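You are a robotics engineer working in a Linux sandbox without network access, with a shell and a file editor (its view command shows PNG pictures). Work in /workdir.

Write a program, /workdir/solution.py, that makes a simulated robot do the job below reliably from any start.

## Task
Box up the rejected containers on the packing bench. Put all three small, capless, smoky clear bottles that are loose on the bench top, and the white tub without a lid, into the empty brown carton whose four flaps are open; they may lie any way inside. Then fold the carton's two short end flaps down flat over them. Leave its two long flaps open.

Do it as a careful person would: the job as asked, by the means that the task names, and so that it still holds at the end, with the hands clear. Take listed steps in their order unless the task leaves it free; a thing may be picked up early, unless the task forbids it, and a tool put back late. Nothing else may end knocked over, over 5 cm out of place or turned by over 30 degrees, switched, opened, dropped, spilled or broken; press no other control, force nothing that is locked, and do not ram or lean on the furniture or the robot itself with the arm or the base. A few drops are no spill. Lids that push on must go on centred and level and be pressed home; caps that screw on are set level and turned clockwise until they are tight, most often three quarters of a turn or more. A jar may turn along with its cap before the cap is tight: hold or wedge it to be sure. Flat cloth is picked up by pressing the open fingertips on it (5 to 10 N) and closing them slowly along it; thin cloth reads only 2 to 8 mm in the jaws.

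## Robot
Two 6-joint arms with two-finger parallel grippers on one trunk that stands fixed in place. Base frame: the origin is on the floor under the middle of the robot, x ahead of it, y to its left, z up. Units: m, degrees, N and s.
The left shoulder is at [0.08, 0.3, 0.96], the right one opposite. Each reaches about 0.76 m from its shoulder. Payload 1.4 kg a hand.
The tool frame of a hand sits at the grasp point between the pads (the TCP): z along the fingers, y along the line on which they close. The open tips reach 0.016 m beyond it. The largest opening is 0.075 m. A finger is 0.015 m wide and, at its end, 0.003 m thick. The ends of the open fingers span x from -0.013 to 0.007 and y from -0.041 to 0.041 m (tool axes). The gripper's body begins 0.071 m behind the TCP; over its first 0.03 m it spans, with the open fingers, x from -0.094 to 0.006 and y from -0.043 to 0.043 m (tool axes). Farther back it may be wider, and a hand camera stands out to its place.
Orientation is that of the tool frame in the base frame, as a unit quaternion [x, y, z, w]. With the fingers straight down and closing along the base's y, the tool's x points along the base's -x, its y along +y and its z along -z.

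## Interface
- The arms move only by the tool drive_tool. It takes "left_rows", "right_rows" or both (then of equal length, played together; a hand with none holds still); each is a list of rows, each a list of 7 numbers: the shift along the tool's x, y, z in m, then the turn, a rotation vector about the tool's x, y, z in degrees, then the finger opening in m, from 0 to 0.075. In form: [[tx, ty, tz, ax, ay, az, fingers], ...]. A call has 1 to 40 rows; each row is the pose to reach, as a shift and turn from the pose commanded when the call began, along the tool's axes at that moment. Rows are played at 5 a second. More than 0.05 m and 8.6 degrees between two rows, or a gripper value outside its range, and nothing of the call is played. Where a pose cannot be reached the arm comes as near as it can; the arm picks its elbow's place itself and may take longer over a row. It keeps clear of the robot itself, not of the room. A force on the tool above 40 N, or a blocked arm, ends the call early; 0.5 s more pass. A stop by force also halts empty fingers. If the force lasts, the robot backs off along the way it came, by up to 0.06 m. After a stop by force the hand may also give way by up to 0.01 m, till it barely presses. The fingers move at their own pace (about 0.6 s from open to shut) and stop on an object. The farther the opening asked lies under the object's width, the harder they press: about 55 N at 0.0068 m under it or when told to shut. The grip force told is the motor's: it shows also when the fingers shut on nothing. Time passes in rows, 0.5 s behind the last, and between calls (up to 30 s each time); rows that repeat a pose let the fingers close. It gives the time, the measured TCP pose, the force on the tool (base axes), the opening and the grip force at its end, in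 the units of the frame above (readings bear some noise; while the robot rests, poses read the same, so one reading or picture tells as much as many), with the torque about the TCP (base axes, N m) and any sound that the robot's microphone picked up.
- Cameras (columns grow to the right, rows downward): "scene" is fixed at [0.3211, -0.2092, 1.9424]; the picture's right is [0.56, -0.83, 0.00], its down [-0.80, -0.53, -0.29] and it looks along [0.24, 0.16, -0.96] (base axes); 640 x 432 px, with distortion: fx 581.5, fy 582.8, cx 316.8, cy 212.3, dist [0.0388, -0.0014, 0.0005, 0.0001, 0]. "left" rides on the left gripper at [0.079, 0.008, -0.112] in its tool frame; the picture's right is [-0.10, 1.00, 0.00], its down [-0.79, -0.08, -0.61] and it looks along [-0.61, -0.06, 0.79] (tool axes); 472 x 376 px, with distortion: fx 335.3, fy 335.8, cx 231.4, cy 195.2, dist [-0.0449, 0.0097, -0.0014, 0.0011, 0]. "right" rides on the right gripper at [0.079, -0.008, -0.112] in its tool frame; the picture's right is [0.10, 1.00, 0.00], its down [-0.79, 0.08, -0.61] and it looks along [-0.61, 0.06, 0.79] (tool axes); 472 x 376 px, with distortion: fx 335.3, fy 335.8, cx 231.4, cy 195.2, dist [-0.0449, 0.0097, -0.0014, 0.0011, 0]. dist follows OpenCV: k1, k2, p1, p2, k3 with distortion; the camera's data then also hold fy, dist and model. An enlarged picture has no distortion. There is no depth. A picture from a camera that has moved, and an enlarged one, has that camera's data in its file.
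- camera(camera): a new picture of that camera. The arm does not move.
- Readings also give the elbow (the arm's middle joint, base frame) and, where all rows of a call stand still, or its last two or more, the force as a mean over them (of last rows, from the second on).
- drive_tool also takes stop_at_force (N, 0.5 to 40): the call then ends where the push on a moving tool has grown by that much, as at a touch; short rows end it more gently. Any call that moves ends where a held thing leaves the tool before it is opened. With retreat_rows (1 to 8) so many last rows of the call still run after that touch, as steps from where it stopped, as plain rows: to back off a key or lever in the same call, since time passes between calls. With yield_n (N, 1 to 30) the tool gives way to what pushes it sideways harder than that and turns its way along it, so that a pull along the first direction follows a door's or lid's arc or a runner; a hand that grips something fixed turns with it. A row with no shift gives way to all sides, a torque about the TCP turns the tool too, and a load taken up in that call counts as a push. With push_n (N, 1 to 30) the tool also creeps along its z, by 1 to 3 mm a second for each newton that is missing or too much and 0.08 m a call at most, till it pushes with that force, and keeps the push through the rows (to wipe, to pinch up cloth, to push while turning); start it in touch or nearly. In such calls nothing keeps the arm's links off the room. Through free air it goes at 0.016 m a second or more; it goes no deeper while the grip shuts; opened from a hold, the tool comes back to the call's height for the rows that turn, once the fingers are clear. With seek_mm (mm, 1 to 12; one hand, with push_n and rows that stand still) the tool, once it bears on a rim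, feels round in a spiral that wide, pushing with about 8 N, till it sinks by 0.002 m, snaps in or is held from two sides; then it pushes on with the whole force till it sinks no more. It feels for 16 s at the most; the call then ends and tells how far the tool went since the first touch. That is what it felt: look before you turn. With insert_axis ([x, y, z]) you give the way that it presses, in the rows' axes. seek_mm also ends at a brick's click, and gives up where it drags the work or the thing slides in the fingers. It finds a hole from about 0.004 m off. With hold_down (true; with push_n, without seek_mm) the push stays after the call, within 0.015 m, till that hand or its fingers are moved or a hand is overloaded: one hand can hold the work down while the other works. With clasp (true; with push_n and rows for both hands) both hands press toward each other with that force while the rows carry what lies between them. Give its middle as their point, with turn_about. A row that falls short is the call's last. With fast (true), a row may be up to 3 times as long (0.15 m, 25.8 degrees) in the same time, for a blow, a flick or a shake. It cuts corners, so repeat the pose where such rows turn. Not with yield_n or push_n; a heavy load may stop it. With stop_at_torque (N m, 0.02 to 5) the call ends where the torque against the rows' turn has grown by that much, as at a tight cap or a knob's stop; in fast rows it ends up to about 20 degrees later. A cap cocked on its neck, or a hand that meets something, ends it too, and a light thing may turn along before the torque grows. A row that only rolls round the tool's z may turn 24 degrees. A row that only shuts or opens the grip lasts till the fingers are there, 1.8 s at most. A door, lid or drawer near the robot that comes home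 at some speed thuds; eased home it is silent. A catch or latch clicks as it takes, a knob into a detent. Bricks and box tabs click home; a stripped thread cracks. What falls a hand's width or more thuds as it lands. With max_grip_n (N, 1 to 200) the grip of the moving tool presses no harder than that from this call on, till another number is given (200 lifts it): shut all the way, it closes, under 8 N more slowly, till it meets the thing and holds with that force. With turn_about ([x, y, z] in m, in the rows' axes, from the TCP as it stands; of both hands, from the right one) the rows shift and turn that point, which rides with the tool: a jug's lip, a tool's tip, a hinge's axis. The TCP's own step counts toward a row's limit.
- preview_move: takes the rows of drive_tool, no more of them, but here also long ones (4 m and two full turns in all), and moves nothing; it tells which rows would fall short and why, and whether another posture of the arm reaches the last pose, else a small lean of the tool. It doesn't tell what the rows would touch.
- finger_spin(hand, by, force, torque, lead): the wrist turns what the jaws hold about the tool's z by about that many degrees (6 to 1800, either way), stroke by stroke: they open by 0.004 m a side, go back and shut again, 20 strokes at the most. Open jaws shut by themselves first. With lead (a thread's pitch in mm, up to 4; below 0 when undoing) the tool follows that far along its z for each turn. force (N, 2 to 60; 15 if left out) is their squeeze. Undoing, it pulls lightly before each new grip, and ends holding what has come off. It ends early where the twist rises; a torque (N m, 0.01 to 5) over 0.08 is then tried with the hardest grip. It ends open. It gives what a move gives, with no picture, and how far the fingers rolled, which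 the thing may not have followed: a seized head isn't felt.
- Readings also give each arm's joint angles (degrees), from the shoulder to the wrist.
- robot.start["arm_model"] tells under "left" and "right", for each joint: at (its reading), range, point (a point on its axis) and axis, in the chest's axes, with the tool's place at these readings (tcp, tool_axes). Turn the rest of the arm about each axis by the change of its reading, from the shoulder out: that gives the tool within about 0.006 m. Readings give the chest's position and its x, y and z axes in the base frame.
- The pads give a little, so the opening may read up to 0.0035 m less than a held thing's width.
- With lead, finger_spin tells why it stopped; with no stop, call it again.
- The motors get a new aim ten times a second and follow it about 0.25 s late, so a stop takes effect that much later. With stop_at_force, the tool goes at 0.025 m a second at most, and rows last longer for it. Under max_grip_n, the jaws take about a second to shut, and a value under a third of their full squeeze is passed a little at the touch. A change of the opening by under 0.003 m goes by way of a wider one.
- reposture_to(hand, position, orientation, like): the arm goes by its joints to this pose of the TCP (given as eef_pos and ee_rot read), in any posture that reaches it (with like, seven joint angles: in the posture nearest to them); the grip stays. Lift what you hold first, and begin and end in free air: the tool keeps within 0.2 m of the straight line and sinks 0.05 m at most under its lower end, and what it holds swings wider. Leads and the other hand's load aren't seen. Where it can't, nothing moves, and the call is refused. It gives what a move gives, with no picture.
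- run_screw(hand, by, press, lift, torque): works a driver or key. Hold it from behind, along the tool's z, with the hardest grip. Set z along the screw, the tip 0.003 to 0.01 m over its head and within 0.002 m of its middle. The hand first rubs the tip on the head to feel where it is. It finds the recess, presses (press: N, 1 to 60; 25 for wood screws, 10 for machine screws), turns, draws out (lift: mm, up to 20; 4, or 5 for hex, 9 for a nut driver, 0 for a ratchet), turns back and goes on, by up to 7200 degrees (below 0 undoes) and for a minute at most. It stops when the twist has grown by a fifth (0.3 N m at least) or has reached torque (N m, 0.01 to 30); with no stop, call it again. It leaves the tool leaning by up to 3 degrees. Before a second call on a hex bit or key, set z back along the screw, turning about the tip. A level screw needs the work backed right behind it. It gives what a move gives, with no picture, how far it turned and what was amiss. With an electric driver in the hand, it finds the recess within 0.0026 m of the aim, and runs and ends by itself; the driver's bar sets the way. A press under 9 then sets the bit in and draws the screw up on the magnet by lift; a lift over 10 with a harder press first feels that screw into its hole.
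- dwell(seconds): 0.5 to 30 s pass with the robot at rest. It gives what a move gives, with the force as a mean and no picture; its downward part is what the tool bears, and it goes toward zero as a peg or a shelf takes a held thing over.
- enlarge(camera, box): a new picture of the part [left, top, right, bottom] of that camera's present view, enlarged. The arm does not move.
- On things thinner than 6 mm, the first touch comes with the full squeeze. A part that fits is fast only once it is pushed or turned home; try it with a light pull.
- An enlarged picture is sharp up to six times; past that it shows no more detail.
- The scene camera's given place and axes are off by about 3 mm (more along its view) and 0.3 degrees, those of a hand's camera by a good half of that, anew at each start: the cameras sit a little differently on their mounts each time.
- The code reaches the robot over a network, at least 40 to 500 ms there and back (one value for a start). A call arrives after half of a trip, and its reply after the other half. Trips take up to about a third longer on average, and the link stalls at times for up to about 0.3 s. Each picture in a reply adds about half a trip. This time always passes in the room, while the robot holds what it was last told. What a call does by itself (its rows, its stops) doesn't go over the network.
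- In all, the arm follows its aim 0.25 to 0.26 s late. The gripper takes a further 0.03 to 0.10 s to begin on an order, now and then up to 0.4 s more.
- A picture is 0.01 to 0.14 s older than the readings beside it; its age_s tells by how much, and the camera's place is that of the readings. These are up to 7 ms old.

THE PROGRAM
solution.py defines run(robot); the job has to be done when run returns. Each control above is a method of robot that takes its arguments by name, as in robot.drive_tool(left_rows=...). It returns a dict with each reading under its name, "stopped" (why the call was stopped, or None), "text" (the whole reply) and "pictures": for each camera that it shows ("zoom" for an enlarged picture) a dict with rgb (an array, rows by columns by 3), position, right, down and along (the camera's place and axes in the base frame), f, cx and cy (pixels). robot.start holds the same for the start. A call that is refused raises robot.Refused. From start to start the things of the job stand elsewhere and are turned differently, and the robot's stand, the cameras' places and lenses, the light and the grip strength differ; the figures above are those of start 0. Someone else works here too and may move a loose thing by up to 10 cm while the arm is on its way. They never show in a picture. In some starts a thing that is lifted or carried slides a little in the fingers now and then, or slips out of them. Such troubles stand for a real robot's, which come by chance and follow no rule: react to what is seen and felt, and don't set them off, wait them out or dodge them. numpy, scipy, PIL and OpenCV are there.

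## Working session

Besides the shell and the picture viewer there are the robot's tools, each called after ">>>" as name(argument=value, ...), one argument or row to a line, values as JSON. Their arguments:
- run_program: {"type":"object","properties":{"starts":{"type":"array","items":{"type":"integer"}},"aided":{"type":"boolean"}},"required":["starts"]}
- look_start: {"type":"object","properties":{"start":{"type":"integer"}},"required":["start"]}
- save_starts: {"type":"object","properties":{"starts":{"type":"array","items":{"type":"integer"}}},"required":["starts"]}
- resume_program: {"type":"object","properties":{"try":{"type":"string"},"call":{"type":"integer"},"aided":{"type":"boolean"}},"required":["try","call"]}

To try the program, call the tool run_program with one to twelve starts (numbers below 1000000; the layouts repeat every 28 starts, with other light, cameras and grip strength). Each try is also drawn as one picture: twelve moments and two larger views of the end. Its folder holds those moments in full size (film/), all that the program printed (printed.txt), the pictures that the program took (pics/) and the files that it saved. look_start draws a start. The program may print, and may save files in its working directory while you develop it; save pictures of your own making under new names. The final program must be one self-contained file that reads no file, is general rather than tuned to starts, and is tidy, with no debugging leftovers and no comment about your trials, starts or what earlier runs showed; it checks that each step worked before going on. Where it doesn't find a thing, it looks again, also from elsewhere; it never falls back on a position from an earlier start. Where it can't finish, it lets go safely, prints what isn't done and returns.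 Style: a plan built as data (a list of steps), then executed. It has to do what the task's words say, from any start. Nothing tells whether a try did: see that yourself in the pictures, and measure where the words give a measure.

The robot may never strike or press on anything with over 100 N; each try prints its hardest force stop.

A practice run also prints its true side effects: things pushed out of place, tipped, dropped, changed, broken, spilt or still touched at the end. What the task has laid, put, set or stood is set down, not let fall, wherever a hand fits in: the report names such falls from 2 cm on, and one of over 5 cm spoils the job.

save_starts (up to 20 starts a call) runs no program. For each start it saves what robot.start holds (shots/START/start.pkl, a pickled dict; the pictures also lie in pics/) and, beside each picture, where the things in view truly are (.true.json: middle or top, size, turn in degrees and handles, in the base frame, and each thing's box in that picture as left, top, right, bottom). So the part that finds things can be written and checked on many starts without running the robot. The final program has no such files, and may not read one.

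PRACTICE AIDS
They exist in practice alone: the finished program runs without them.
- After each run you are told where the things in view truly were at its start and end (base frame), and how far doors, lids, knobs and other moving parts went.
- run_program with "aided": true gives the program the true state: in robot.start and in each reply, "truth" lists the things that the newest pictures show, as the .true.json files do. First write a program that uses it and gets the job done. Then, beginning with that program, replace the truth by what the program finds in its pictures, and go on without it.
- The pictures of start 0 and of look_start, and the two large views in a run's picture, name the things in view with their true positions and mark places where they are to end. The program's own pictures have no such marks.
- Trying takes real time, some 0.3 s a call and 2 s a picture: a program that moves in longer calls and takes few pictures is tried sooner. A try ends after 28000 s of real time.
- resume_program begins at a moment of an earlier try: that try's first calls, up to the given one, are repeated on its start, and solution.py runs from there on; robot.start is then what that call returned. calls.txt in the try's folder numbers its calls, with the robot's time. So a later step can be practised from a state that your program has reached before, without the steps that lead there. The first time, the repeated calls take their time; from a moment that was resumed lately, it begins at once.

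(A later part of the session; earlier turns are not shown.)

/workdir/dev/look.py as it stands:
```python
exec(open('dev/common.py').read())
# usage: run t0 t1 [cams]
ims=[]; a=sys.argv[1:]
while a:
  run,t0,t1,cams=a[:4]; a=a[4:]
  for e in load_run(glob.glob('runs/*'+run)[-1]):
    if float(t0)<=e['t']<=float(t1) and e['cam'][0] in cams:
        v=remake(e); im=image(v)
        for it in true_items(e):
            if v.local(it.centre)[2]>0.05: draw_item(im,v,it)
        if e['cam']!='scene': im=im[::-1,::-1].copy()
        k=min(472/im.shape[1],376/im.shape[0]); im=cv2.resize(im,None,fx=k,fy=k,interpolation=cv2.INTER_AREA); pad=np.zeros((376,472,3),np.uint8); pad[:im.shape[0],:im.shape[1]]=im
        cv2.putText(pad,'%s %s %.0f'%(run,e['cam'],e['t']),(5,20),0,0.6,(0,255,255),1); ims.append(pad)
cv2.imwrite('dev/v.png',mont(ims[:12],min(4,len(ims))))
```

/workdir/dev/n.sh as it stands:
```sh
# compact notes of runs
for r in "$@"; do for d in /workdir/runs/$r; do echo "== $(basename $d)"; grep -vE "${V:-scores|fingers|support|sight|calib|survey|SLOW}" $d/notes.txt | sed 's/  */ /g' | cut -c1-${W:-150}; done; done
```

```bash
cd /workdir; V='scores|fingers|support|sight|survey|SLOW|carton now|flaps|grasp|released|flap angle' sh dev/n.sh '012_*' | sed 's/true-believed fwd.left.up//'
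```

```text
== 012_start43
 32.1 calib [ 0.2 -0.2 0.5 -1.1 0.4 -1.8] [ 2.2 -3. 1.9] [-0.4 -0.2 -0. ] [ 0.6 -0.6 -3.2] [100.3 103.2 105.8 109.4]
 57.3 calib [-0.1 -0.4 0.3 -0.6 0.6 1.2] [ 3.4 -3.7 0.3] [-0.1 0. 0.1] [ 0.1 -1.3 1. ] [100.1 103.1 106.2 108.6]
 82.1 held before r b 0/58  [-8.4 0.6 0. ] tilt 0 true 0 width 0.0333
 85.2 held after r b 0/58  [-8.2 0.8 -1.7] tilt 0 true 0 width 0.0333
 100.6 held before r b 45/55  [-7.1 6.8 -3. ] tilt 9 true 9 width 0.0319
 103.5 held after r b 45/55  [-7.7 4.4 -3.4] tilt 9 true 10 width 0.0319
 140.9 held before r b -20/58  [-11.5 -2. -1.4] tilt 1 true 0 width 0.0319
 143.9 held after r b -20/58  [-12.1 -0.3 -2.6] tilt 0 true 1 width 0.0319
 160.2 held before r b 69/55  [ -9.3 4.2 -19.1] tilt 9 true 10 width 0.0319
 163.6 track right [ 2.5 5.4 19.3] [ 0.2 -0.8 -1.4 -0.2 0.4 0. ]
 163.6 held after r b 68/56  [-14.1 4.1 -18.2] tilt 10 true 13 width 0.0319
 200.8 held before l t 0/58  [-10.5 1.5 -3.3] tilt 1 true 0 width 0.0602
 203.9 held after l t 0/58  [-10.7 -0.3 -3.9] tilt 0 true 0 width 0.0602
 203.9 path gap 5
 217.8 track left [-2.3 0. -9. ] [-0.1 0.5 0.6 0.2 0.1 0.1]
 217.8 held before l t -67/46  [-9. -9.3 -6.4] tilt 13 true 14 width 0.0602
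 220.4 held after l t -67/47  [-8.8 -9. -6.5] tilt 12 true 13 width 0.0602
 251.0 held before l b -5/62  [-12.6 0.8 -1.2] tilt 0 true 0 width 0.0319
 254.2 held after l b -5/62  [-12.9 -2. -1.7] tilt 0 true 0 width 0.0319
 268.1 held before l b -57/51  [-10.5 -8.5 -5. ] tilt 13 true 14 width 0.0319
 271.3 held after l b -56/53  [-13.8 -8.5 -3.6] tilt 12 true 17 width 0.0319
== 012_start44
 26.0 calib [ 0.6 0.2 0.1 1. -1. -0.7] [5.5 4.7 0.1] [-0.2 -0.2 -0.1] [-1.1 1.5 0.2] [100. 103. 105.5 107.9]
 43.1 calib [-0.7 0.2 0.4 -1.2 3.4 -0.4] [0.2 1.1 4.5] [ 0.1 0.1 -0. ] [-0.9 0.6 -0.5] [100. 103.3 105.5 108.1]
 62.0 held before l t 15/58  [-8.2 -6.7 -1.9] tilt 0 true 0 width 0.06
 64.1 held after l t 15/58  [-8.3 -7. -2.9] tilt 0 true 0 width 0.06
 79.7 held before l t -37/59  [-10.6 -8.8 -2.9] tilt 4 true 5 width 0.06
 81.9 held after l t -37/60  [-11.1 -6.9 -3.3] tilt 5 true 4 width 0.06
 108.3 held before l b 0/58  [-3.4 -6.9 -1.8] tilt 0 true 0 width 0.0325
 110.4 held after l b 0/58  [-4. -5.1 -2.9] tilt 0 true 0 width 0.0325
 124.7 held before l b -76/54  [ 0.7 -7.4 -10.5] tilt 11 true 12 width 0.0325
 126.6 held after l b -76/56  [-1.4 -6. -6.9] tilt 12 true 13 width 0.0319
 129.2 path gap 2
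 151.7 held before r b -15/58  [-0.4 -6.3 -3.3] tilt 1 true 0 width 0.0331
 153.7 held after r b -15/58  [-0.7 -6.7 -4.1] tilt 1 true 0 width 0.0328
 167.0 held before r b 80/56  [-8.6 -0.4 -6. ] tilt 10 true 11 width 0.0328
 169.1 held after r b 81/57  [-9.2 -1. -5.3] tilt 10 true 12 width 0.0328
 191.0 held before r b -20/58  [-6.1 -8. -2. ] tilt 1 true 0 width 0.0333
 193.1 held after r b -20/58  [-6. -7.3 -3.3] tilt 1 true 0 width 0.0333
 205.3 held before r b 95/43  [-14.3 2.4 -2.3] tilt 15 true 16 width 0.0328
 207.2 held after r b 94/43  [-12.3 2.6 -2.4] tilt 15 true 16 width 0.0328
```

```bash
cd /workdir; grep -h survey runs/012*/notes.txt | sed 's/  */ /g' | cut -c1-150 | sed -n '1p;6p'; python3 dev/look.py 012_start43 140 164 r 012_start44 108 127 l
```

```text
 57.3 survey carton [608.5 20.5] 5.3 e [ 5.5 -3.5] loose b[564, -499]e[4, -1, 0] b[602, 265]e[5, -7, 0] b[665, -303]e[6, -5, 0] t[601, 354]e[6, -4, -1
 43.1 survey carton [ 560.4 -128.9] 0.4 e [4.4 4.1] loose b[535, -480]e[-1, 8, 0] b[511, -402]e[2, 4, 0] b[563, 297]e[5, 0, 0] t[631, 452]e[6, 2, -1] 
```

View /workdir/dev/v.png

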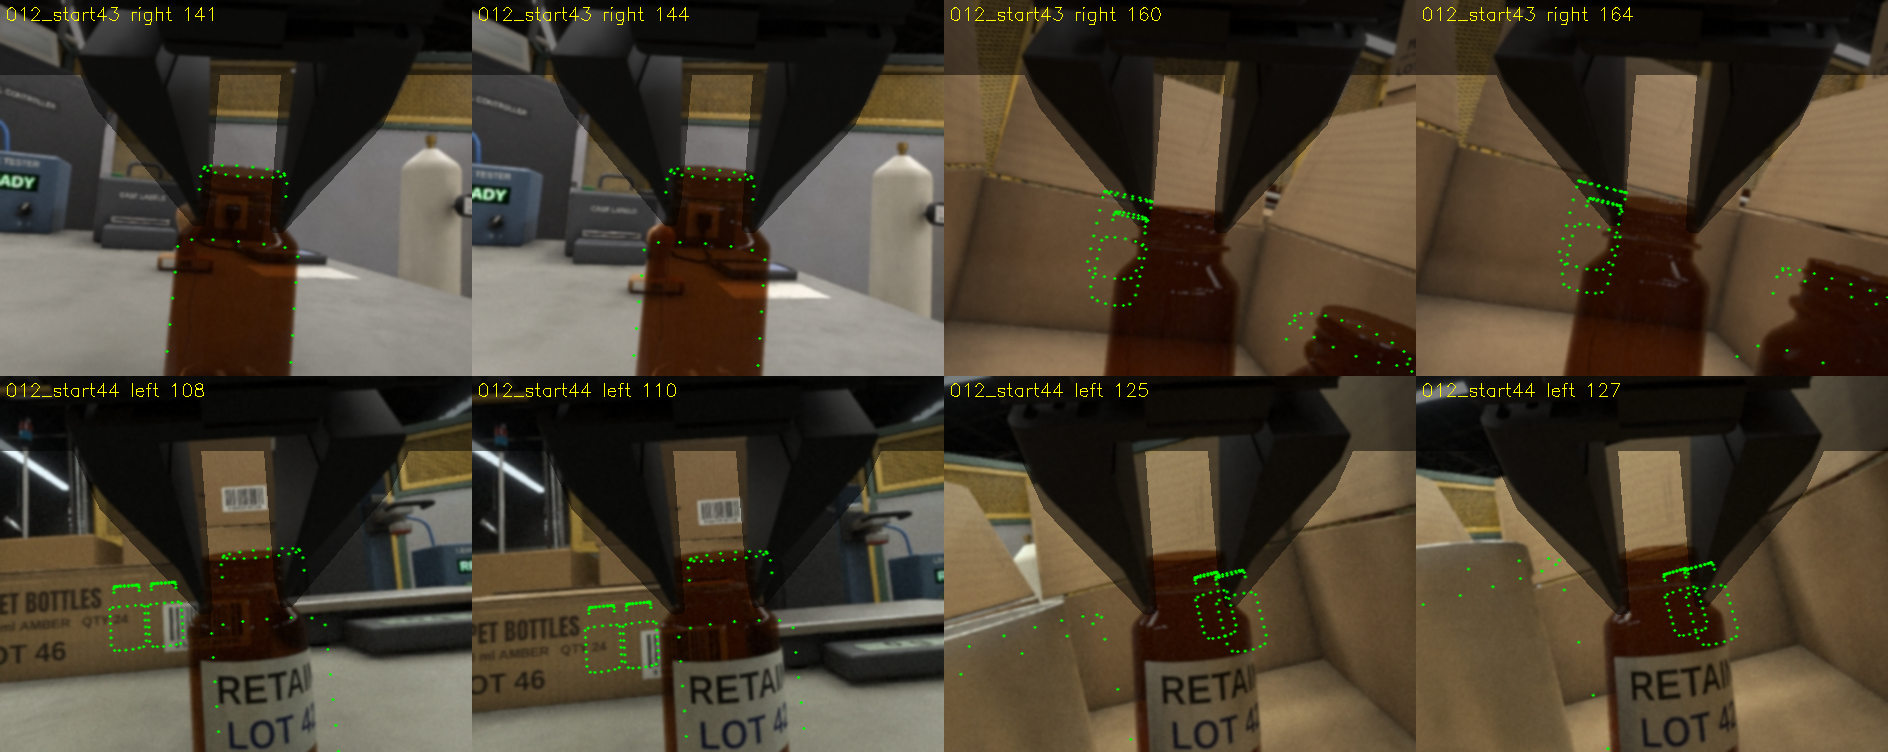

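```bash
cd /workdir; ls; wc -l src/*.py; cat dev/build.sh; cat src/a_arm.py src/b_things.py
```

```text
dev
pics
runs
shots
solution.py
src
start0
  152 src/a_arm.py
  127 src/b_things.py
  288 src/c_vision.py
  188 src/d_plan.py
  168 src/e_robot.py
  271 src/f_job.py
   99 src/z_dbg.py
 1293 total
cd /workdir; if [ "$1" = dbg ]; then cat src/[a-y]_*.py src/z_dbg.py $2 > solution.py; else cat src/[a-y]_*.py > solution.py; fi; python3 -c "import ast;ast.parse(open('solution.py').read())"; cat src/[a-y]_*.py | awk 'length>120{print NR": "length}'; cat src/[a-y]_*.py | wc -l
"""Pack three amber bottles and a white tub into the open carton, then fold its short flaps down.

The carton and the containers are found by matching models of them to the pictures. Each arm is calibrated by
looking at the carton, and every move is planned round the things on the bench. Lengths are in metres, joint angles
in radians and all other angles in degrees.
"""
from collections import Counter, namedtuple
from functools import partial

import cv2
import numpy as np
from scipy.optimize import minimize
from scipy.spatial.transform import Rotation

UP = np.array([0.0, 0.0, 1.0])
SIDES = {"left": 1, "right": -1}


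class Setback(Exception):
    """Something did not go as planned; the step may be tried again."""


def unit(v):
    return v / np.linalg.norm(v, axis=-1, keepdims=True)


def dot(a, b):
    return (a * b).sum(-1)


def grid(*ranges):
    """All combinations of the given values, one row for each range."""
    return np.stack(np.meshgrid(*ranges, indexing="ij"), -1).reshape(-1, len(ranges)).T


def ramp(value, zero, one):
    return np.clip((value - zero) / (one - zero), 0, 1).astype(np.float32)


def bearing(v):
    return np.degrees(np.arctan2(v[..., 1], v[..., 0]))


def turn(axis, degrees):
    """Rotation matrices about a coordinate axis."""
    a = np.radians(np.asarray(degrees, float))
    i, j = {"x": (1, 2), "y": (2, 0), "z": (0, 1)}[axis]
    m = np.broadcast_to(np.eye(3), a.shape + (3, 3)).copy()
    m[..., i, i] = m[..., j, j] = np.cos(a)
    m[..., j, i], m[..., i, j] = np.sin(a), -np.sin(a)
    return m


def tool_axes(heading, pitch, roll=0.0):
    """The tool's axes with the fingers leaning from straight down by pitch, towards heading."""
    return turn("z", heading) @ turn("y", 180 - np.asarray(pitch, float)) @ turn("z", roll)


# ---------------------------------------------------------------- the arm

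SHOULDER_OUT, UPPER_ARM, FOREARM, WRIST_LINK, TCP_AHEAD, TCP_ASIDE = 0.02, 0.264, 0.2522, 0.0739, 0.1663, 0.044
JOINT_LOW = np.radians([-120, -80, 11, -70, -84, -112])
JOINT_HIGH = np.radians([120, 110, 155, 97, 84, 112])
JOINT_LEVER = np.array([0.55, 0.55, 0.4, 0.25, 0.17, 0.12])
WIDE_OPEN = 0.075
CAMERA_PLACE = np.array([0.079, 0, -0.112])
# A finger in slices: its z, how far its back reaches along x, and its thickness.
FINGER = [(0.016, -0.008, 0.003), (0.002, -0.017, 0.006), (-0.014, -0.029, 0.010),
          (-0.030, -0.047, 0.016), (-0.047, -0.091, 0.024), (-0.066, -0.094, 0.024)]


class Arm:
    """An arm's kinematics. Its errors are the offsets of its six joint readings, then the shift of its base."""

    def __init__(self, side, errors=(0.0,) * 9):
        self.side, self.sign, self.offsets = side, SIDES[side], np.array(errors[:6])
        self.base = np.array([0.06, 0.3 * self.sign, 0.96]) + errors[6:]

    def chain(self, q):
        """The TCP, the tool's axes, and each joint's origin and axis."""
        q = q + self.offsets
        c, s = np.cos(q[..., :1]), np.sin(q[..., :1])
        out, across = np.concatenate([c, s, 0 * c], -1), np.concatenate([-s, c, 0 * c], -1)
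        lean = np.cumsum(q[..., 1:4], -1)[..., None]
        links = np.sin(lean) * out[..., None, :] + np.cos(lean) * UP
        shoulder = self.base + SHOULDER_OUT * out
        elbow = shoulder + UPPER_ARM * links[..., 0, :]
        knuckle = elbow + FOREARM * links[..., 1, :]
        wrist = knuckle + WRIST_LINK * links[..., 2, :]
        under = np.cross(across, links[..., 2, :])
        z = np.cos(q[..., 4:5]) * links[..., 2, :] + np.sin(q[..., 4:5]) * across
        x = np.cos(q[..., 5:]) * under + np.sin(q[..., 5:]) * np.cross(z, under)
        origins = np.stack([self.base + 0 * out, shoulder, elbow, knuckle, wrist, wrist], -2)
        axes = np.stack([UP + 0 * out, across, across, across, -under, z], -2)
        return wrist + TCP_AHEAD * z + TCP_ASIDE * x, np.stack([x, np.cross(z, x), z], -1), origins, axes

    def pose(self, q):
        return self.chain(q)[:2]

    def joints(self, p, rot, least_bend=0.0):
        """The joint angles for tool poses, elbow up; an arm that cannot reach a pose points towards it."""
        x, z = rot[..., 0], rot[..., 2]
        wrist = p - TCP_AHEAD * z - TCP_ASIDE * x - self.base
        out = unit(wrist * [1, 1, 0])
        across = np.cross(UP, out)
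        link = unit(z - dot(z, across)[..., None] * across)
        knuckle = wrist - WRIST_LINK * link - SHOULDER_OUT * out
        cosine = (dot(knuckle, knuckle) - UPPER_ARM ** 2 - FOREARM ** 2) / (2 * UPPER_ARM * FOREARM)
        elbow = np.arccos(np.clip(cosine, -1, np.cos(least_bend)))
        shoulder = (np.arctan2(dot(knuckle, out), knuckle[..., 2])
                    - np.arctan2(FOREARM * np.sin(elbow), UPPER_ARM + FOREARM * np.cos(elbow)))
        under = np.cross(across, link)
        return np.stack(np.broadcast_arrays(
            np.arctan2(out[..., 1], out[..., 0]), shoulder, elbow,
            np.arctan2(dot(link, out), link[..., 2]) % (2 * np.pi) - shoulder - elbow,
            np.arcsin(dot(z, across)), np.arctan2(dot(np.cross(under, x), z), dot(under, x))), -1) - self.offsets

    def hand(self, opening):
        """Fingers, gripper body and camera as spheres: rows of x, y, z and radius in the tool's axes."""
        spheres = [(x, sign * (opening / 2 + thick - 0.002), z, 0.002) for sign in (-1, 1)
                   for z, back, thick in FINGER for x in np.linspace(0.005, back + 0.002, int(-back / 0.02) + 2)]
        spheres += [(x, y, -0.075, 0.012) for x in np.linspace(-0.004, -0.084, 5) for y in (-0.033, 0.033)]
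        spheres += [(x, y, -0.075, 0.012) for x in (-0.004, -0.084) for y in (-0.011, 0.011)]
        spheres += [(-0.044, 0, z, 0.031) for z in np.linspace(-0.1, -0.17, 4)] + [(-0.08, 0, -0.098, 0.018)]
        spheres += [(x, 0.006 * self.sign, -0.121, 0.006) for x in np.linspace(0, 0.064, 5)]
        return np.array(spheres + [(0.086, 0.008 * self.sign, -0.12, 0.017)])

    def spheres(self, q, hand):
        """Centres and radii of the spheres of hand, wrist and forearm, and how many joints move each."""
        p, rot, origins, axes = self.chain(q)
        elbow, knuckle, wrist = (origins[..., k:k + 1, :] for k in (2, 3, 4))
        share = np.linspace(0, 1, 8)[:, None]
        centres = [p[..., None, :] + hand[:, :3] @ np.swapaxes(rot, -1, -2),
                   wrist + 0.052 * axes[..., 4:5, :], (wrist + knuckle) / 2, knuckle + share * (elbow - knuckle)]
        radii = np.r_[hand[:, 3], 0.036, 0.034, np.full(8, 0.033)]
        return np.concatenate(centres, -2), radii, np.r_[np.full(len(hand), 6), 4, 4, np.full(8, 3)]

    def lowest(self, q, hand):
        centres, radii, _ = self.spheres(q, hand)
        return (centres[..., 2] - radii).min(-1)

    def clearance(self, q, hand, solids):
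        centres, radii, _ = self.spheres(q, hand)
        return np.min([(solid.distance(centres) - radii).min(-1) for solid in solids], 0)

    def gaps(self, p, rot, hand, solids):
        """The clearance at each tool pose, or -1 where it is out of reach."""
        q, gaps = self.joints(p, rot), np.full(len(p), -1.0)
        reachable = ((q >= JOINT_LOW) & (q <= JOINT_HIGH)).all(-1)
        if reachable.any():
            gaps[reachable] = self.clearance(q[reachable], hand, solids)
        return gaps


# ---------------------------------------------------------------- the things on the bench

BENCH_Z = 0.82
FLOOR_Z = BENCH_Z + 0.006
HALF_LENGTH, HALF_WIDTH, WALL_HEIGHT = 0.155, 0.105, 0.102
Flap = namedtuple("Flap", "facing hinge_out hinge_z half_width length")
# The left and right short flaps, then the near and far long ones.
FLAPS = [Flap(facing, 0.1535, BENCH_Z + 0.1, 0.0995, 0.0995) for facing in (90, -90)]
FLAPS += [Flap(facing, 0.1032, BENCH_Z + 0.105, 0.1537, 0.1023) for facing in (180, 0)]
Shape = namedtuple("Shape", "count radius length mouth_radius")
SHAPES = {"bottle": Shape(3, 0.023, 0.085, 0.0165), "tub": Shape(1, 0.031, 0.097, 0.031)}


class Solid:
    """A box, or a cylinder along its own z, given by its half sizes."""

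    def __init__(self, centre, axes, half, is_round=False):
        self.centre, self.axes, self.half, self.is_round = np.array(centre, float), axes, np.array(half), is_round

    def distance(self, points):
        local = (points - self.centre) @ self.axes
        a, b, c = np.moveaxis(np.abs(local) - self.half, -1, 0)
        if self.is_round:
            a, b = np.hypot(local[..., 0], local[..., 1]) - self.half[0], -1
        inside = np.minimum(np.maximum(np.maximum(a, b), c), 0)
        return np.sqrt(np.maximum(a, 0) ** 2 + np.maximum(b, 0) ** 2 + np.maximum(c, 0) ** 2) + inside

    def corners(self):
        return self.centre + (grid([-1, 1], [-1, 1], [-1, 1]).T * self.half) @ self.axes.T

    def ray_depth(self, origin, rays):
        """How far along each ray the box is met, or 10 where it is missed."""
        start, rays = (origin - self.centre) @ self.axes, rays @ self.axes + 1e-12
        middle, span = -start / rays, self.half / np.abs(rays)
        near, far = (middle - span).max(-1), (middle + span).min(-1)
        return np.where((near < far) & (far > 0), near, 10.0)


def slab(front, top):
    """Everything beyond x = front and below z = top."""
    return Solid([front + 1, 0, top - 1], np.eye(3), (1, 2, 1))


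def bench_part(right, left):
    """The corners of the space between two values of y in which loose things may stand."""
    return grid([0.46, 0.84], [right, left], [BENCH_Z, BENCH_Z + 0.1]).T


class Carton:
    """The carton's x, y and yaw, then the angles of its flaps, counted from lying shut."""

    def __init__(self, state):
        self.state = np.array(state, float)
        self.origin, self.yaw, self.angles = np.r_[self.state[:2], 0], self.state[2], self.state[3:]
        self.axes = turn("z", self.yaw)

    def local(self, points):
        return (points - self.origin) @ self.axes

    def world(self, points):
        return self.origin + np.asarray(points) @ self.axes.T

    def holds(self, point, margin=0.0):
        return bool((np.abs(self.local(point)[:2]) < np.array([HALF_WIDTH, HALF_LENGTH]) + margin).all())

    def with_short_flaps(self, angles):
        return Carton(np.r_[self.state[:3], angles, self.angles[2:]])

    def flap(self, index, angle):
        """A flap at that angle, with its x pointing to its outer face and its z away from the hinge."""
        flap = FLAPS[index]
        wall = turn("z", self.yaw + flap.facing)
        axes = wall @ turn("y", angle - 90)
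        centre = self.origin + flap.hinge_out * wall[:, 0] + flap.hinge_z * UP + flap.length / 2 * axes[:, 2]
        return Solid(centre, axes, (0.0015, flap.half_width, flap.length / 2))

    def flaps(self):
        return [self.flap(index, angle) for index, angle in enumerate(self.angles)]

    def solids(self):
        walls, middle = [], self.origin + (BENCH_Z + WALL_HEIGHT / 2) * UP
        for flap in FLAPS:
            axes = turn("z", self.yaw + flap.facing)
            half = (0.0015, flap.half_width + 0.003, WALL_HEIGHT / 2 + 0.001)
            walls.append(Solid(middle + flap.hinge_out * axes[:, 0], axes, half))
        return walls + self.flaps()

    def corners(self):
        """The corners of the body and of each flap."""
        body = Solid(self.origin + (BENCH_Z + WALL_HEIGHT / 2) * UP, self.axes,
                     (HALF_WIDTH, HALF_LENGTH, WALL_HEIGHT / 2))
        return np.array([solid.corners() for solid in [body] + self.flaps()])


class Item:
    """A bottle or the tub; its axis points to its mouth."""

    def __init__(self, kind, centre, axis=UP, upright=True):
        self.kind, self.shape, self.upright = kind, SHAPES[kind], upright
        self.centre, self.axis = np.array(centre, float), np.array(axis, float)

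    def moved(self, shift, rot=np.eye(3)):
        return Item(self.kind, shift + rot @ self.centre, rot @ self.axis, self.upright)

    def held(self, p, rot):
        """The same thing in the axes of a tool at that pose."""
        return self.moved(-p @ rot, rot.T)

    def solid(self, margin=0.0):
        x = unit(np.cross(self.axis, [0.8, 0.1, 0.6]))
        half = np.array([self.shape.radius, self.shape.radius, self.shape.length / 2]) + margin
        return Solid(self.centre, np.c_[x, np.cross(self.axis, x), self.axis], half, True)

    def spheres(self):
        radius, reach = self.shape.radius, self.shape.length / 2
        around = np.radians(np.arange(0, 360, 45))
        rim = np.c_[np.cos(around), np.sin(around)] * (radius - 0.005)
        local = [(0, 0, z, radius) for z in np.array([-1, 0, 1]) * (reach - radius)]
        local = np.array(local + [(x, y, z, 0.005) for x, y in rim for z in (0.005 - reach, reach - 0.005)])
        return np.c_[self.centre + local[:, :3] @ self.solid().axes.T, local[:, 3]]


def missing(items):
    """How many of each kind there are besides these."""
    return Counter({kind: shape.count for kind, shape in SHAPES.items()}) - Counter(item.kind for item in items)
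```

```bash
cd /workdir; cat src/c_vision.py
```

```text
# ---------------------------------------------------------------- seeing

# Colours are logarithms: of red over green, of green over blue, and of green.
BENCH_COLOUR = np.array([0.03, 0.1, 4.9])
LEAST_LIKENESS = {"bottle": 0.35, "tub": 0.4}
LYING_HANDICAP = {"bottle": 0.05, "tub": 0.15}


def read(image, pixels):
    """The image's values at any array of pixel positions; zero outside the image."""
    count = pixels.size // 2
    rows = np.resize(pixels.astype(np.float32), (count // 1024 + 1, 1024, 2))
    values = cv2.remap(image, rows, None, cv2.INTER_LINEAR)
    return values.reshape(-1, *image.shape[2:])[:count].reshape(pixels.shape[:-1] + image.shape[2:])


def camera_pose(picture):
    axes = np.c_[picture["right"], picture["down"], picture["along"]]
    return np.array(picture["position"], float), Rotation.from_matrix(axes).as_matrix()


class View:
    """An undistorted picture, the pose of its camera, and maps of what it shows."""

    def __init__(self, picture, position, axes):
        self.position, self.axes = position, axes
        self.focal = np.array([picture["f"], picture.get("fy", picture["f"])])
        self.centre = np.array([picture["cx"], picture["cy"]])
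        rgb = np.asarray(picture["rgb"], np.float32)
        self.size = rgb.shape[1::-1]
        if picture.get("dist") is not None:
            lens = np.vstack([np.c_[np.diag(self.focal), self.centre], UP])
            maps = cv2.initUndistortRectifyMap(lens, np.array(picture["dist"]), None, lens, self.size, cv2.CV_32FC1)
            rgb = cv2.remap(rgb, *maps, cv2.INTER_LINEAR, borderMode=cv2.BORDER_REPLICATE)
        red, green, blue = np.moveaxis(np.log(cv2.GaussianBlur(rgb, (0, 0), 0.8) + 6), -1, 0)
        self.colour = np.dstack([red - green, green - blue, green])
        self.clear = np.ones(green.shape, np.uint8)
        self.amber = self.cardboard = self.pale = self.bright_line = self.edges = self.depth = None

    def local(self, points):
        return (points - self.position) @ self.axes

    def pixels(self, local):
        return self.centre + self.focal * local[..., :2] / np.maximum(local[..., 2:], 0.01)

    def project(self, points):
        return self.pixels(self.local(points))

    def cover(self, spheres):
        """A mask of the convex hull of the spheres."""
        ring = np.radians(np.arange(0, 360, 30))
        rims = self.local(spheres[:, None, :3]) + spheres[:, None, 3:] * np.c_[np.cos(ring), np.sin(ring), 0 * ring]
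        hull = cv2.convexHull(self.pixels(rims).reshape(-1, 2).round().astype(np.int32))
        return cv2.fillConvexPoly(np.zeros_like(self.clear), hull, 1) > 0

    def bench_colour(self):
        """The colour of the bare bench top, or None if too little of it shows."""
        x, y = grid(np.arange(0.55, 0.73, 0.01), np.arange(-0.6, 0.6, 0.01))
        pixels = self.project(np.c_[x, y, 0 * x + BENCH_Z])
        colours = read(self.colour, pixels)[read(self.clear, pixels) > 0]
        colours = colours[(np.abs(colours - BENCH_COLOUR) < [0.14, 0.14, 1.2]).all(1)]
        return np.median(colours, 0) if len(colours) > 40 else None

    def classify(self, bench):
        """Map cardboard and amber by their colour against the bench's, and edges by their doubled direction."""
        red, yellow, light = np.moveaxis(self.colour - bench, -1, 0)
        self.amber = ramp(red, 0.08, 0.2) * ramp(light - 2 * red, -1.3, -1.6)
        self.cardboard = ramp(red + yellow, 0.08, 0.3) * ramp(yellow - red, 0.32, 0.2) * (1 - self.amber)
        self.pale = ramp(np.hypot(red, yellow), 0.25, 0.13) * ramp(light, -1.1, -0.7)
        brighter = cv2.morphologyEx(light - red - yellow, cv2.MORPH_TOPHAT, np.ones((7, 7)))
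        self.bright_line = cv2.GaussianBlur(ramp(brighter, 0.03, 0.1) * ramp(light, -0.6, -0.3), (0, 0), 1.0)
        dx, dy = (cv2.Sobel(self.colour, cv2.CV_32F, *order, scale=1 / 8) for order in ((1, 0), (0, 1)))
        xx, yy, xy = (cv2.GaussianBlur(dot(a, b), (0, 0), 1.0) for a, b in ((dx, dx), (dy, dy), (dx, dy)))
        self.edges = cv2.GaussianBlur(np.dstack([xx - yy, 2 * xy]) / (xx + yy + 0.015 ** 2)[..., None], (0, 0), 1.0)

    def limit(self, solids):
        """Note how far each pixel sees before one of the boxes is in the way."""
        across = (np.dstack(np.meshgrid(*(np.arange(1, n, 3) for n in self.size))) - self.centre) / self.focal
        rays = across @ self.axes.T[:2] + self.axes[:, 2]
        depth = np.min([solid.ray_depth(self.position, rays) for solid in solids], 0).astype(np.float32)
        self.depth = cv2.resize(cv2.erode(depth, None), self.size, interpolation=cv2.INTER_NEAREST) * self.clear

    def hide(self, item):
        self.depth[self.cover(item.spheres() + [0, 0, 0, 0.002])] = 0

    def sees(self, points):
        local = self.local(points)
        return (local[..., 2] > 0.03) & (local[..., 2] < read(self.depth, self.pixels(local).round()))

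    def edge_match(self, points, tangents):
        """From -1 to 1, how well the picture's edges run along the tangents at the points."""
        pixels = self.project(points)
        dx, dy = np.moveaxis(unit(self.project(points + 1e-4 * tangents) - pixels + 1e-9), -1, 0)
        return -dot(read(self.edges, pixels), np.stack([dx * dx - dy * dy, 2 * dx * dy], -1))


def outline(view, boxes):
    """Points along the joint outline of boxes: as weights of the boxes' corners, and their outward normals."""
    covered, corners = np.zeros_like(view.clear), np.vstack(boxes)
    pixels, single = view.pixels(corners), np.eye(len(corners))
    weights, normals = [], []
    for first in range(0, len(corners), 8):
        hull = first + cv2.convexHull(pixels[first:first + 8].astype(np.float32), returnPoints=False)[:, 0]
        cv2.fillConvexPoly(covered, (16 * pixels[hull]).round().astype(np.int32), 1, shift=4)
        following = np.roll(hull, -1)
        sides = pixels[following] - pixels[hull]
        walked = np.r_[0, np.cumsum(np.linalg.norm(sides, axis=1))]
        share, side = np.modf(np.interp(np.arange(0.5, walked[-1], 4), walked, np.arange(len(walked))))
        side, share = side.astype(int), share[:, None]
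        weights.append((1 - share) * single[hull[side]] + share * single[following[side]])
        normals.append(unit(sides[side])[:, ::-1] * [1, -1])
    weights, normals = np.vstack(weights), np.vstack(normals)
    pixels = view.pixels(weights @ corners)
    shown = (read(covered, pixels + 2.5 * normals) == 0) & (read(view.clear, pixels) > 0)
    return weights[shown], normals[shown]


def fit_carton(views, model, spread, widths):
    """Find the parameters, about zero with the given spread, that lay the carton's outline on its edges.

    The model gives the carton's corners in each camera's axes. Each outline point is drawn to the cardboard edges
    near it, within a width in pixels that shrinks. Also returns how well each view bears the outline out, 0 to 1.
    """
    count = len(spread)
    params = np.zeros(count)
    for width in widths:
        steps = np.arange(-int(4 * width) - 2, int(4 * width) + 3.0)
        shapes = np.array([model(p * spread) for p in params + np.vstack([np.zeros(count), 0.01 * np.eye(count)])])
        slopes, edges, owners = [], [], []
        for k, view in enumerate(views):
            weights, normals = outline(view, shapes[0, k])
            pixels = view.pixels(weights @ shapes[:, k].reshape(count + 1, -1, 3))
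            across = pixels[0][:, None] + normals[:, None] * steps[:, None]
            profile, clear = read(view.cardboard, across), read(view.clear, across)
            edges.append(np.maximum(profile[:, :-4] - profile[:, 4:], 0) ** 2 * clear[:, :-4] * clear[:, 4:])
            slopes.append(100 * dot(pixels[1:] - pixels[0], normals).T)
            owners += [k] * len(normals)
        slopes, edges, steps, change = np.vstack(slopes), np.vstack(edges), steps[2:-2], np.zeros(count)
        for _ in range(8):
            near = edges * np.exp(-0.5 * ((steps - (slopes @ change)[:, None]) / width) ** 2)
            mass = near.sum(1) + 1e-9
            trust = mass / (mass + 0.5)
            pull = slopes.T * trust / (4 * width ** 2)
            change = np.linalg.solve(pull @ slopes + np.eye(count), pull @ (near @ steps / mass) - params)
        params = params + change
    return params * spread, np.bincount(owners, trust, len(views)) / (np.bincount(owners, None, len(views)) + 10)


def spot_carton(view):
    """Roughly where a patch of cardboard of the open carton's size lies on the bench."""
    x, y, yaw = grid(np.arange(0.5, 0.74, 0.01), np.arange(-0.3, 0.31, 0.01), np.arange(-25, 26, 5))
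    u, v = grid(np.linspace(-1, 1, 7), np.linspace(-1, 1, 9))
    border = np.maximum(np.abs(u), np.abs(v)) == 1
    inner = np.c_[u * (HALF_WIDTH + 0.01), v * (HALF_LENGTH + 0.005), 0 * u + BENCH_Z + 0.16]
    outer = np.c_[u * (HALF_WIDTH + 0.055), v * (HALF_LENGTH + 0.045), 0 * u + BENCH_Z + 0.16][border]
    inside, outside = (read(view.cardboard, view.project(np.c_[x, y, 0 * x][:, None] + points @ turn("z", -yaw)))
                       for points in (inner, outer))
    best = np.argmax(2 * inside.mean(1) - outside.mean(1))
    return Carton([x[best], y[best], yaw[best], 102, 102, 107, 107])


def refine_carton(view, guess):
    spread = np.array([0.015, 0.015, 4, 4, 4, 4, 4])
    change, support = fit_carton([view], lambda p: [view.local(Carton(guess.state + p).corners())], spread,
                                 (12, 8, 5, 3, 2, 1.2, 1.2))
    return Carton(guess.state + change), support[0]


def flap_angle(view, carton, index):
    """The angle at which a short flap's three free edges lie best on the edges in the view."""
    angles, share = np.arange(-6, 136), np.linspace(-0.9, 0.9, 16)
    marks = np.vstack([grid([1], share, [1]).T, grid([1], [-1, 1], share[::2]).T])
    flaps = [carton.flap(index, angle) for angle in angles]
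    points = np.array([flap.centre + (marks * flap.half) @ flap.axes.T for flap in flaps])
    tangents = np.array([np.where(marks[:, 2:] == 1, flap.axes[:, 1], flap.axes[:, 2]) for flap in flaps])
    view.limit(carton.solids()[:4] + carton.flaps()[2:])
    scores = view.edge_match(points, tangents) * view.sees(points + 0.004 * unit(view.position - points))
    return angles[np.argmax(scores.sum(1))]


def contour_marks(kind):
    """Points on a container's contour, as rows of height, radius, angle round it and whether it is on a rim."""
    shape = SHAPES[kind]
    top = shape.length / 2
    shoulder = top - (0.03 if kind == "bottle" else 0.008)
    marks = [(top, shape.mouth_radius - 0.001, angle, 1) for angle in range(0, 360, 20)]
    marks += [(0.002 - top, shape.radius - 0.002, angle, 1) for angle in range(210, 331, 24)]
    marks += [(z, shape.radius - 0.0005, angle, 0) for z in np.linspace(0.008 - top, shoulder, 6) for angle in (0, 180)]
    if kind == "bottle":
        marks += [(z, shape.mouth_radius, angle, 0) for z in (top - 0.003, top - 0.008) for angle in (0, 180)]
        marks += [(shoulder + 0.002, shape.radius - 0.001, angle, 1) for angle in range(30, 151, 30)]
    return np.array(marks).T


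def likeness(views, kind, centres, axes):
    """From -1 to 1, how well the views show such a container at each of the poses."""
    height, radius, angle, on_rim = contour_marks(kind)[:, :, None]
    cos, sin = np.cos(np.radians(angle)), np.sin(np.radians(angle))
    total, seen = np.zeros(len(centres)), np.zeros(len(centres))
    for view in views:
        ray = unit(centres - view.position)[:, None]
        aside = unit(np.cross(ray, axes[:, None]) + 1e-9)
        away = np.cross(axes[:, None], aside)
        rim = radius * (cos * aside + sin * away)
        points = centres[:, None] + height * axes[:, None] + rim
        tangents = np.where(on_rim, cos * away - sin * aside, np.cross(aside, ray))
        within, match = view.project(0.7 * points + 0.3 * centres[:, None]), view.edge_match(points, tangents)
        if kind == "bottle":
            match = 0.6 * match + 0.6 * read(view.amber, within) - 0.2
        else:
            mouth = read(view.bright_line, view.project(points)) - read(view.bright_line, within) - 0.3
            mouth *= (height[:, 0] == height.max()) * ramp(-dot(ray, axes[:, None]), 0.1, 0.5)
            match = 0.8 * match + 0.6 * mouth + read(view.pale, within) - 1
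        visible = view.sees(points)
        total += (match * visible).mean(1)
        seen += visible.mean(1)
    return total / (seen + 0.25)


def resting(kind, carton, x, y, heading=None):
    """Centres and axes of containers on the bench or the carton's floor, upright or lying towards heading."""
    shape = SHAPES[kind]
    u, v, _ = np.abs(carton.local(np.c_[x, y, 0 * x])).T
    ground = np.where((u < HALF_WIDTH) & (v < HALF_LENGTH), FLOOR_Z, BENCH_Z)
    if heading is None:
        return np.c_[x, y, ground + shape.length / 2], np.tile(UP, (len(x), 1))
    return np.c_[x, y, ground + shape.radius], turn("z", heading)[:, :, 0]


def best_item(views, kind, carton, places, lying):
    """The pose, at or near one of the places, that looks most like such a container, and its likeness."""
    poses = np.vstack([places.T, np.zeros(len(places))])
    offsets = [grid([0], [0], np.arange(0, 360, 15) if lying else [0])]
    offsets += [grid(*[step * np.arange(-2, 3)] * 2, [-2e3 * step, 0, 2e3 * step] if lying else [0])
                for step in (0.003, 0.001)]
    for offset, keep in zip(offsets, (30, 5, 1)):
        poses = (poses[:, :, None] + offset[:, None]).reshape(3, -1)
        centres, axes = resting(kind, carton, poses[0], poses[1], poses[2] if lying else None)
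        scores = np.concatenate([likeness(views, kind, centres[k:k + 4000], axes[k:k + 4000])
                                 for k in range(0, len(centres), 4000)])
        best = np.argsort(-scores)[:keep]
        poses = poses[:, best]
    return Item(kind, centres[best[0]], axes[best[0]], not lying), scores[best[0]]


def find_items(views, carton, known):
    """The known containers and the further ones that the views show, on the bench or in the carton."""
    items = list(known)
    for view in views:
        view.limit(carton.solids())
        for item in known:
            view.hide(item)
    for kind in missing(known).elements():
        shape, best, best_score = SHAPES[kind], None, LEAST_LIKENESS[kind]
        for lying, step in ((False, 0.005), (True, 0.008)):
            places = grid(np.arange(0.47, 0.87, step), np.arange(-0.7, 0.7, step)).T
            centres = resting(kind, carton, *places.T, 0 * places[:, 0] if lying else None)[0]
            free = np.min([s.distance(centres) for s in carton.solids()[:4] + [i.solid() for i in items]], 0)
            hints = [view.sees(centres) * (read(cv2.dilate(view.amber, None, iterations=6), view.project(centres))
                                           if kind == "bottle" else 1) for view in views]
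            places = places[(free > 0.7 * shape.radius) & (np.max(hints, 0) > 0.5)]
            if len(places) and best_score < 0.55:
                item, score = best_item(views, kind, carton, places, lying)
                score -= lying * LYING_HANDICAP[kind]
                if score > best_score:
                    best, best_score = item, score
        if best is not None:
            items.append(best)
            for view in views:
                view.hide(best)
    return items


def sight(view, item, carton):
    """The container where a view from close by shows it, about where it is expected."""
    view.limit(carton.solids())
    ray = unit(item.centre - view.position)
    aside = unit(np.cross(ray, UP))
    axes, best = np.array([aside, np.cross(aside, ray), ray]), np.zeros(3)
    for step, counts in ((0.0015, (12, 8, 0)), (0.0006, (3, 3, 7))):
        shifts = best + grid(*[np.arange(-count, count + 1) for count in counts]).T * [step, step, 0.002]
        scores = likeness([view], item.kind, item.centre + shifts @ axes, np.tile(item.axis, (len(shifts), 1)))
        best = shifts[np.argmax(scores - 200 * dot(shifts, shifts))]
    if scores.max() < 0.33:
        raise Setback(f"the {item.kind} is no longer where it was")
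    return item.moved(best @ axes)
```

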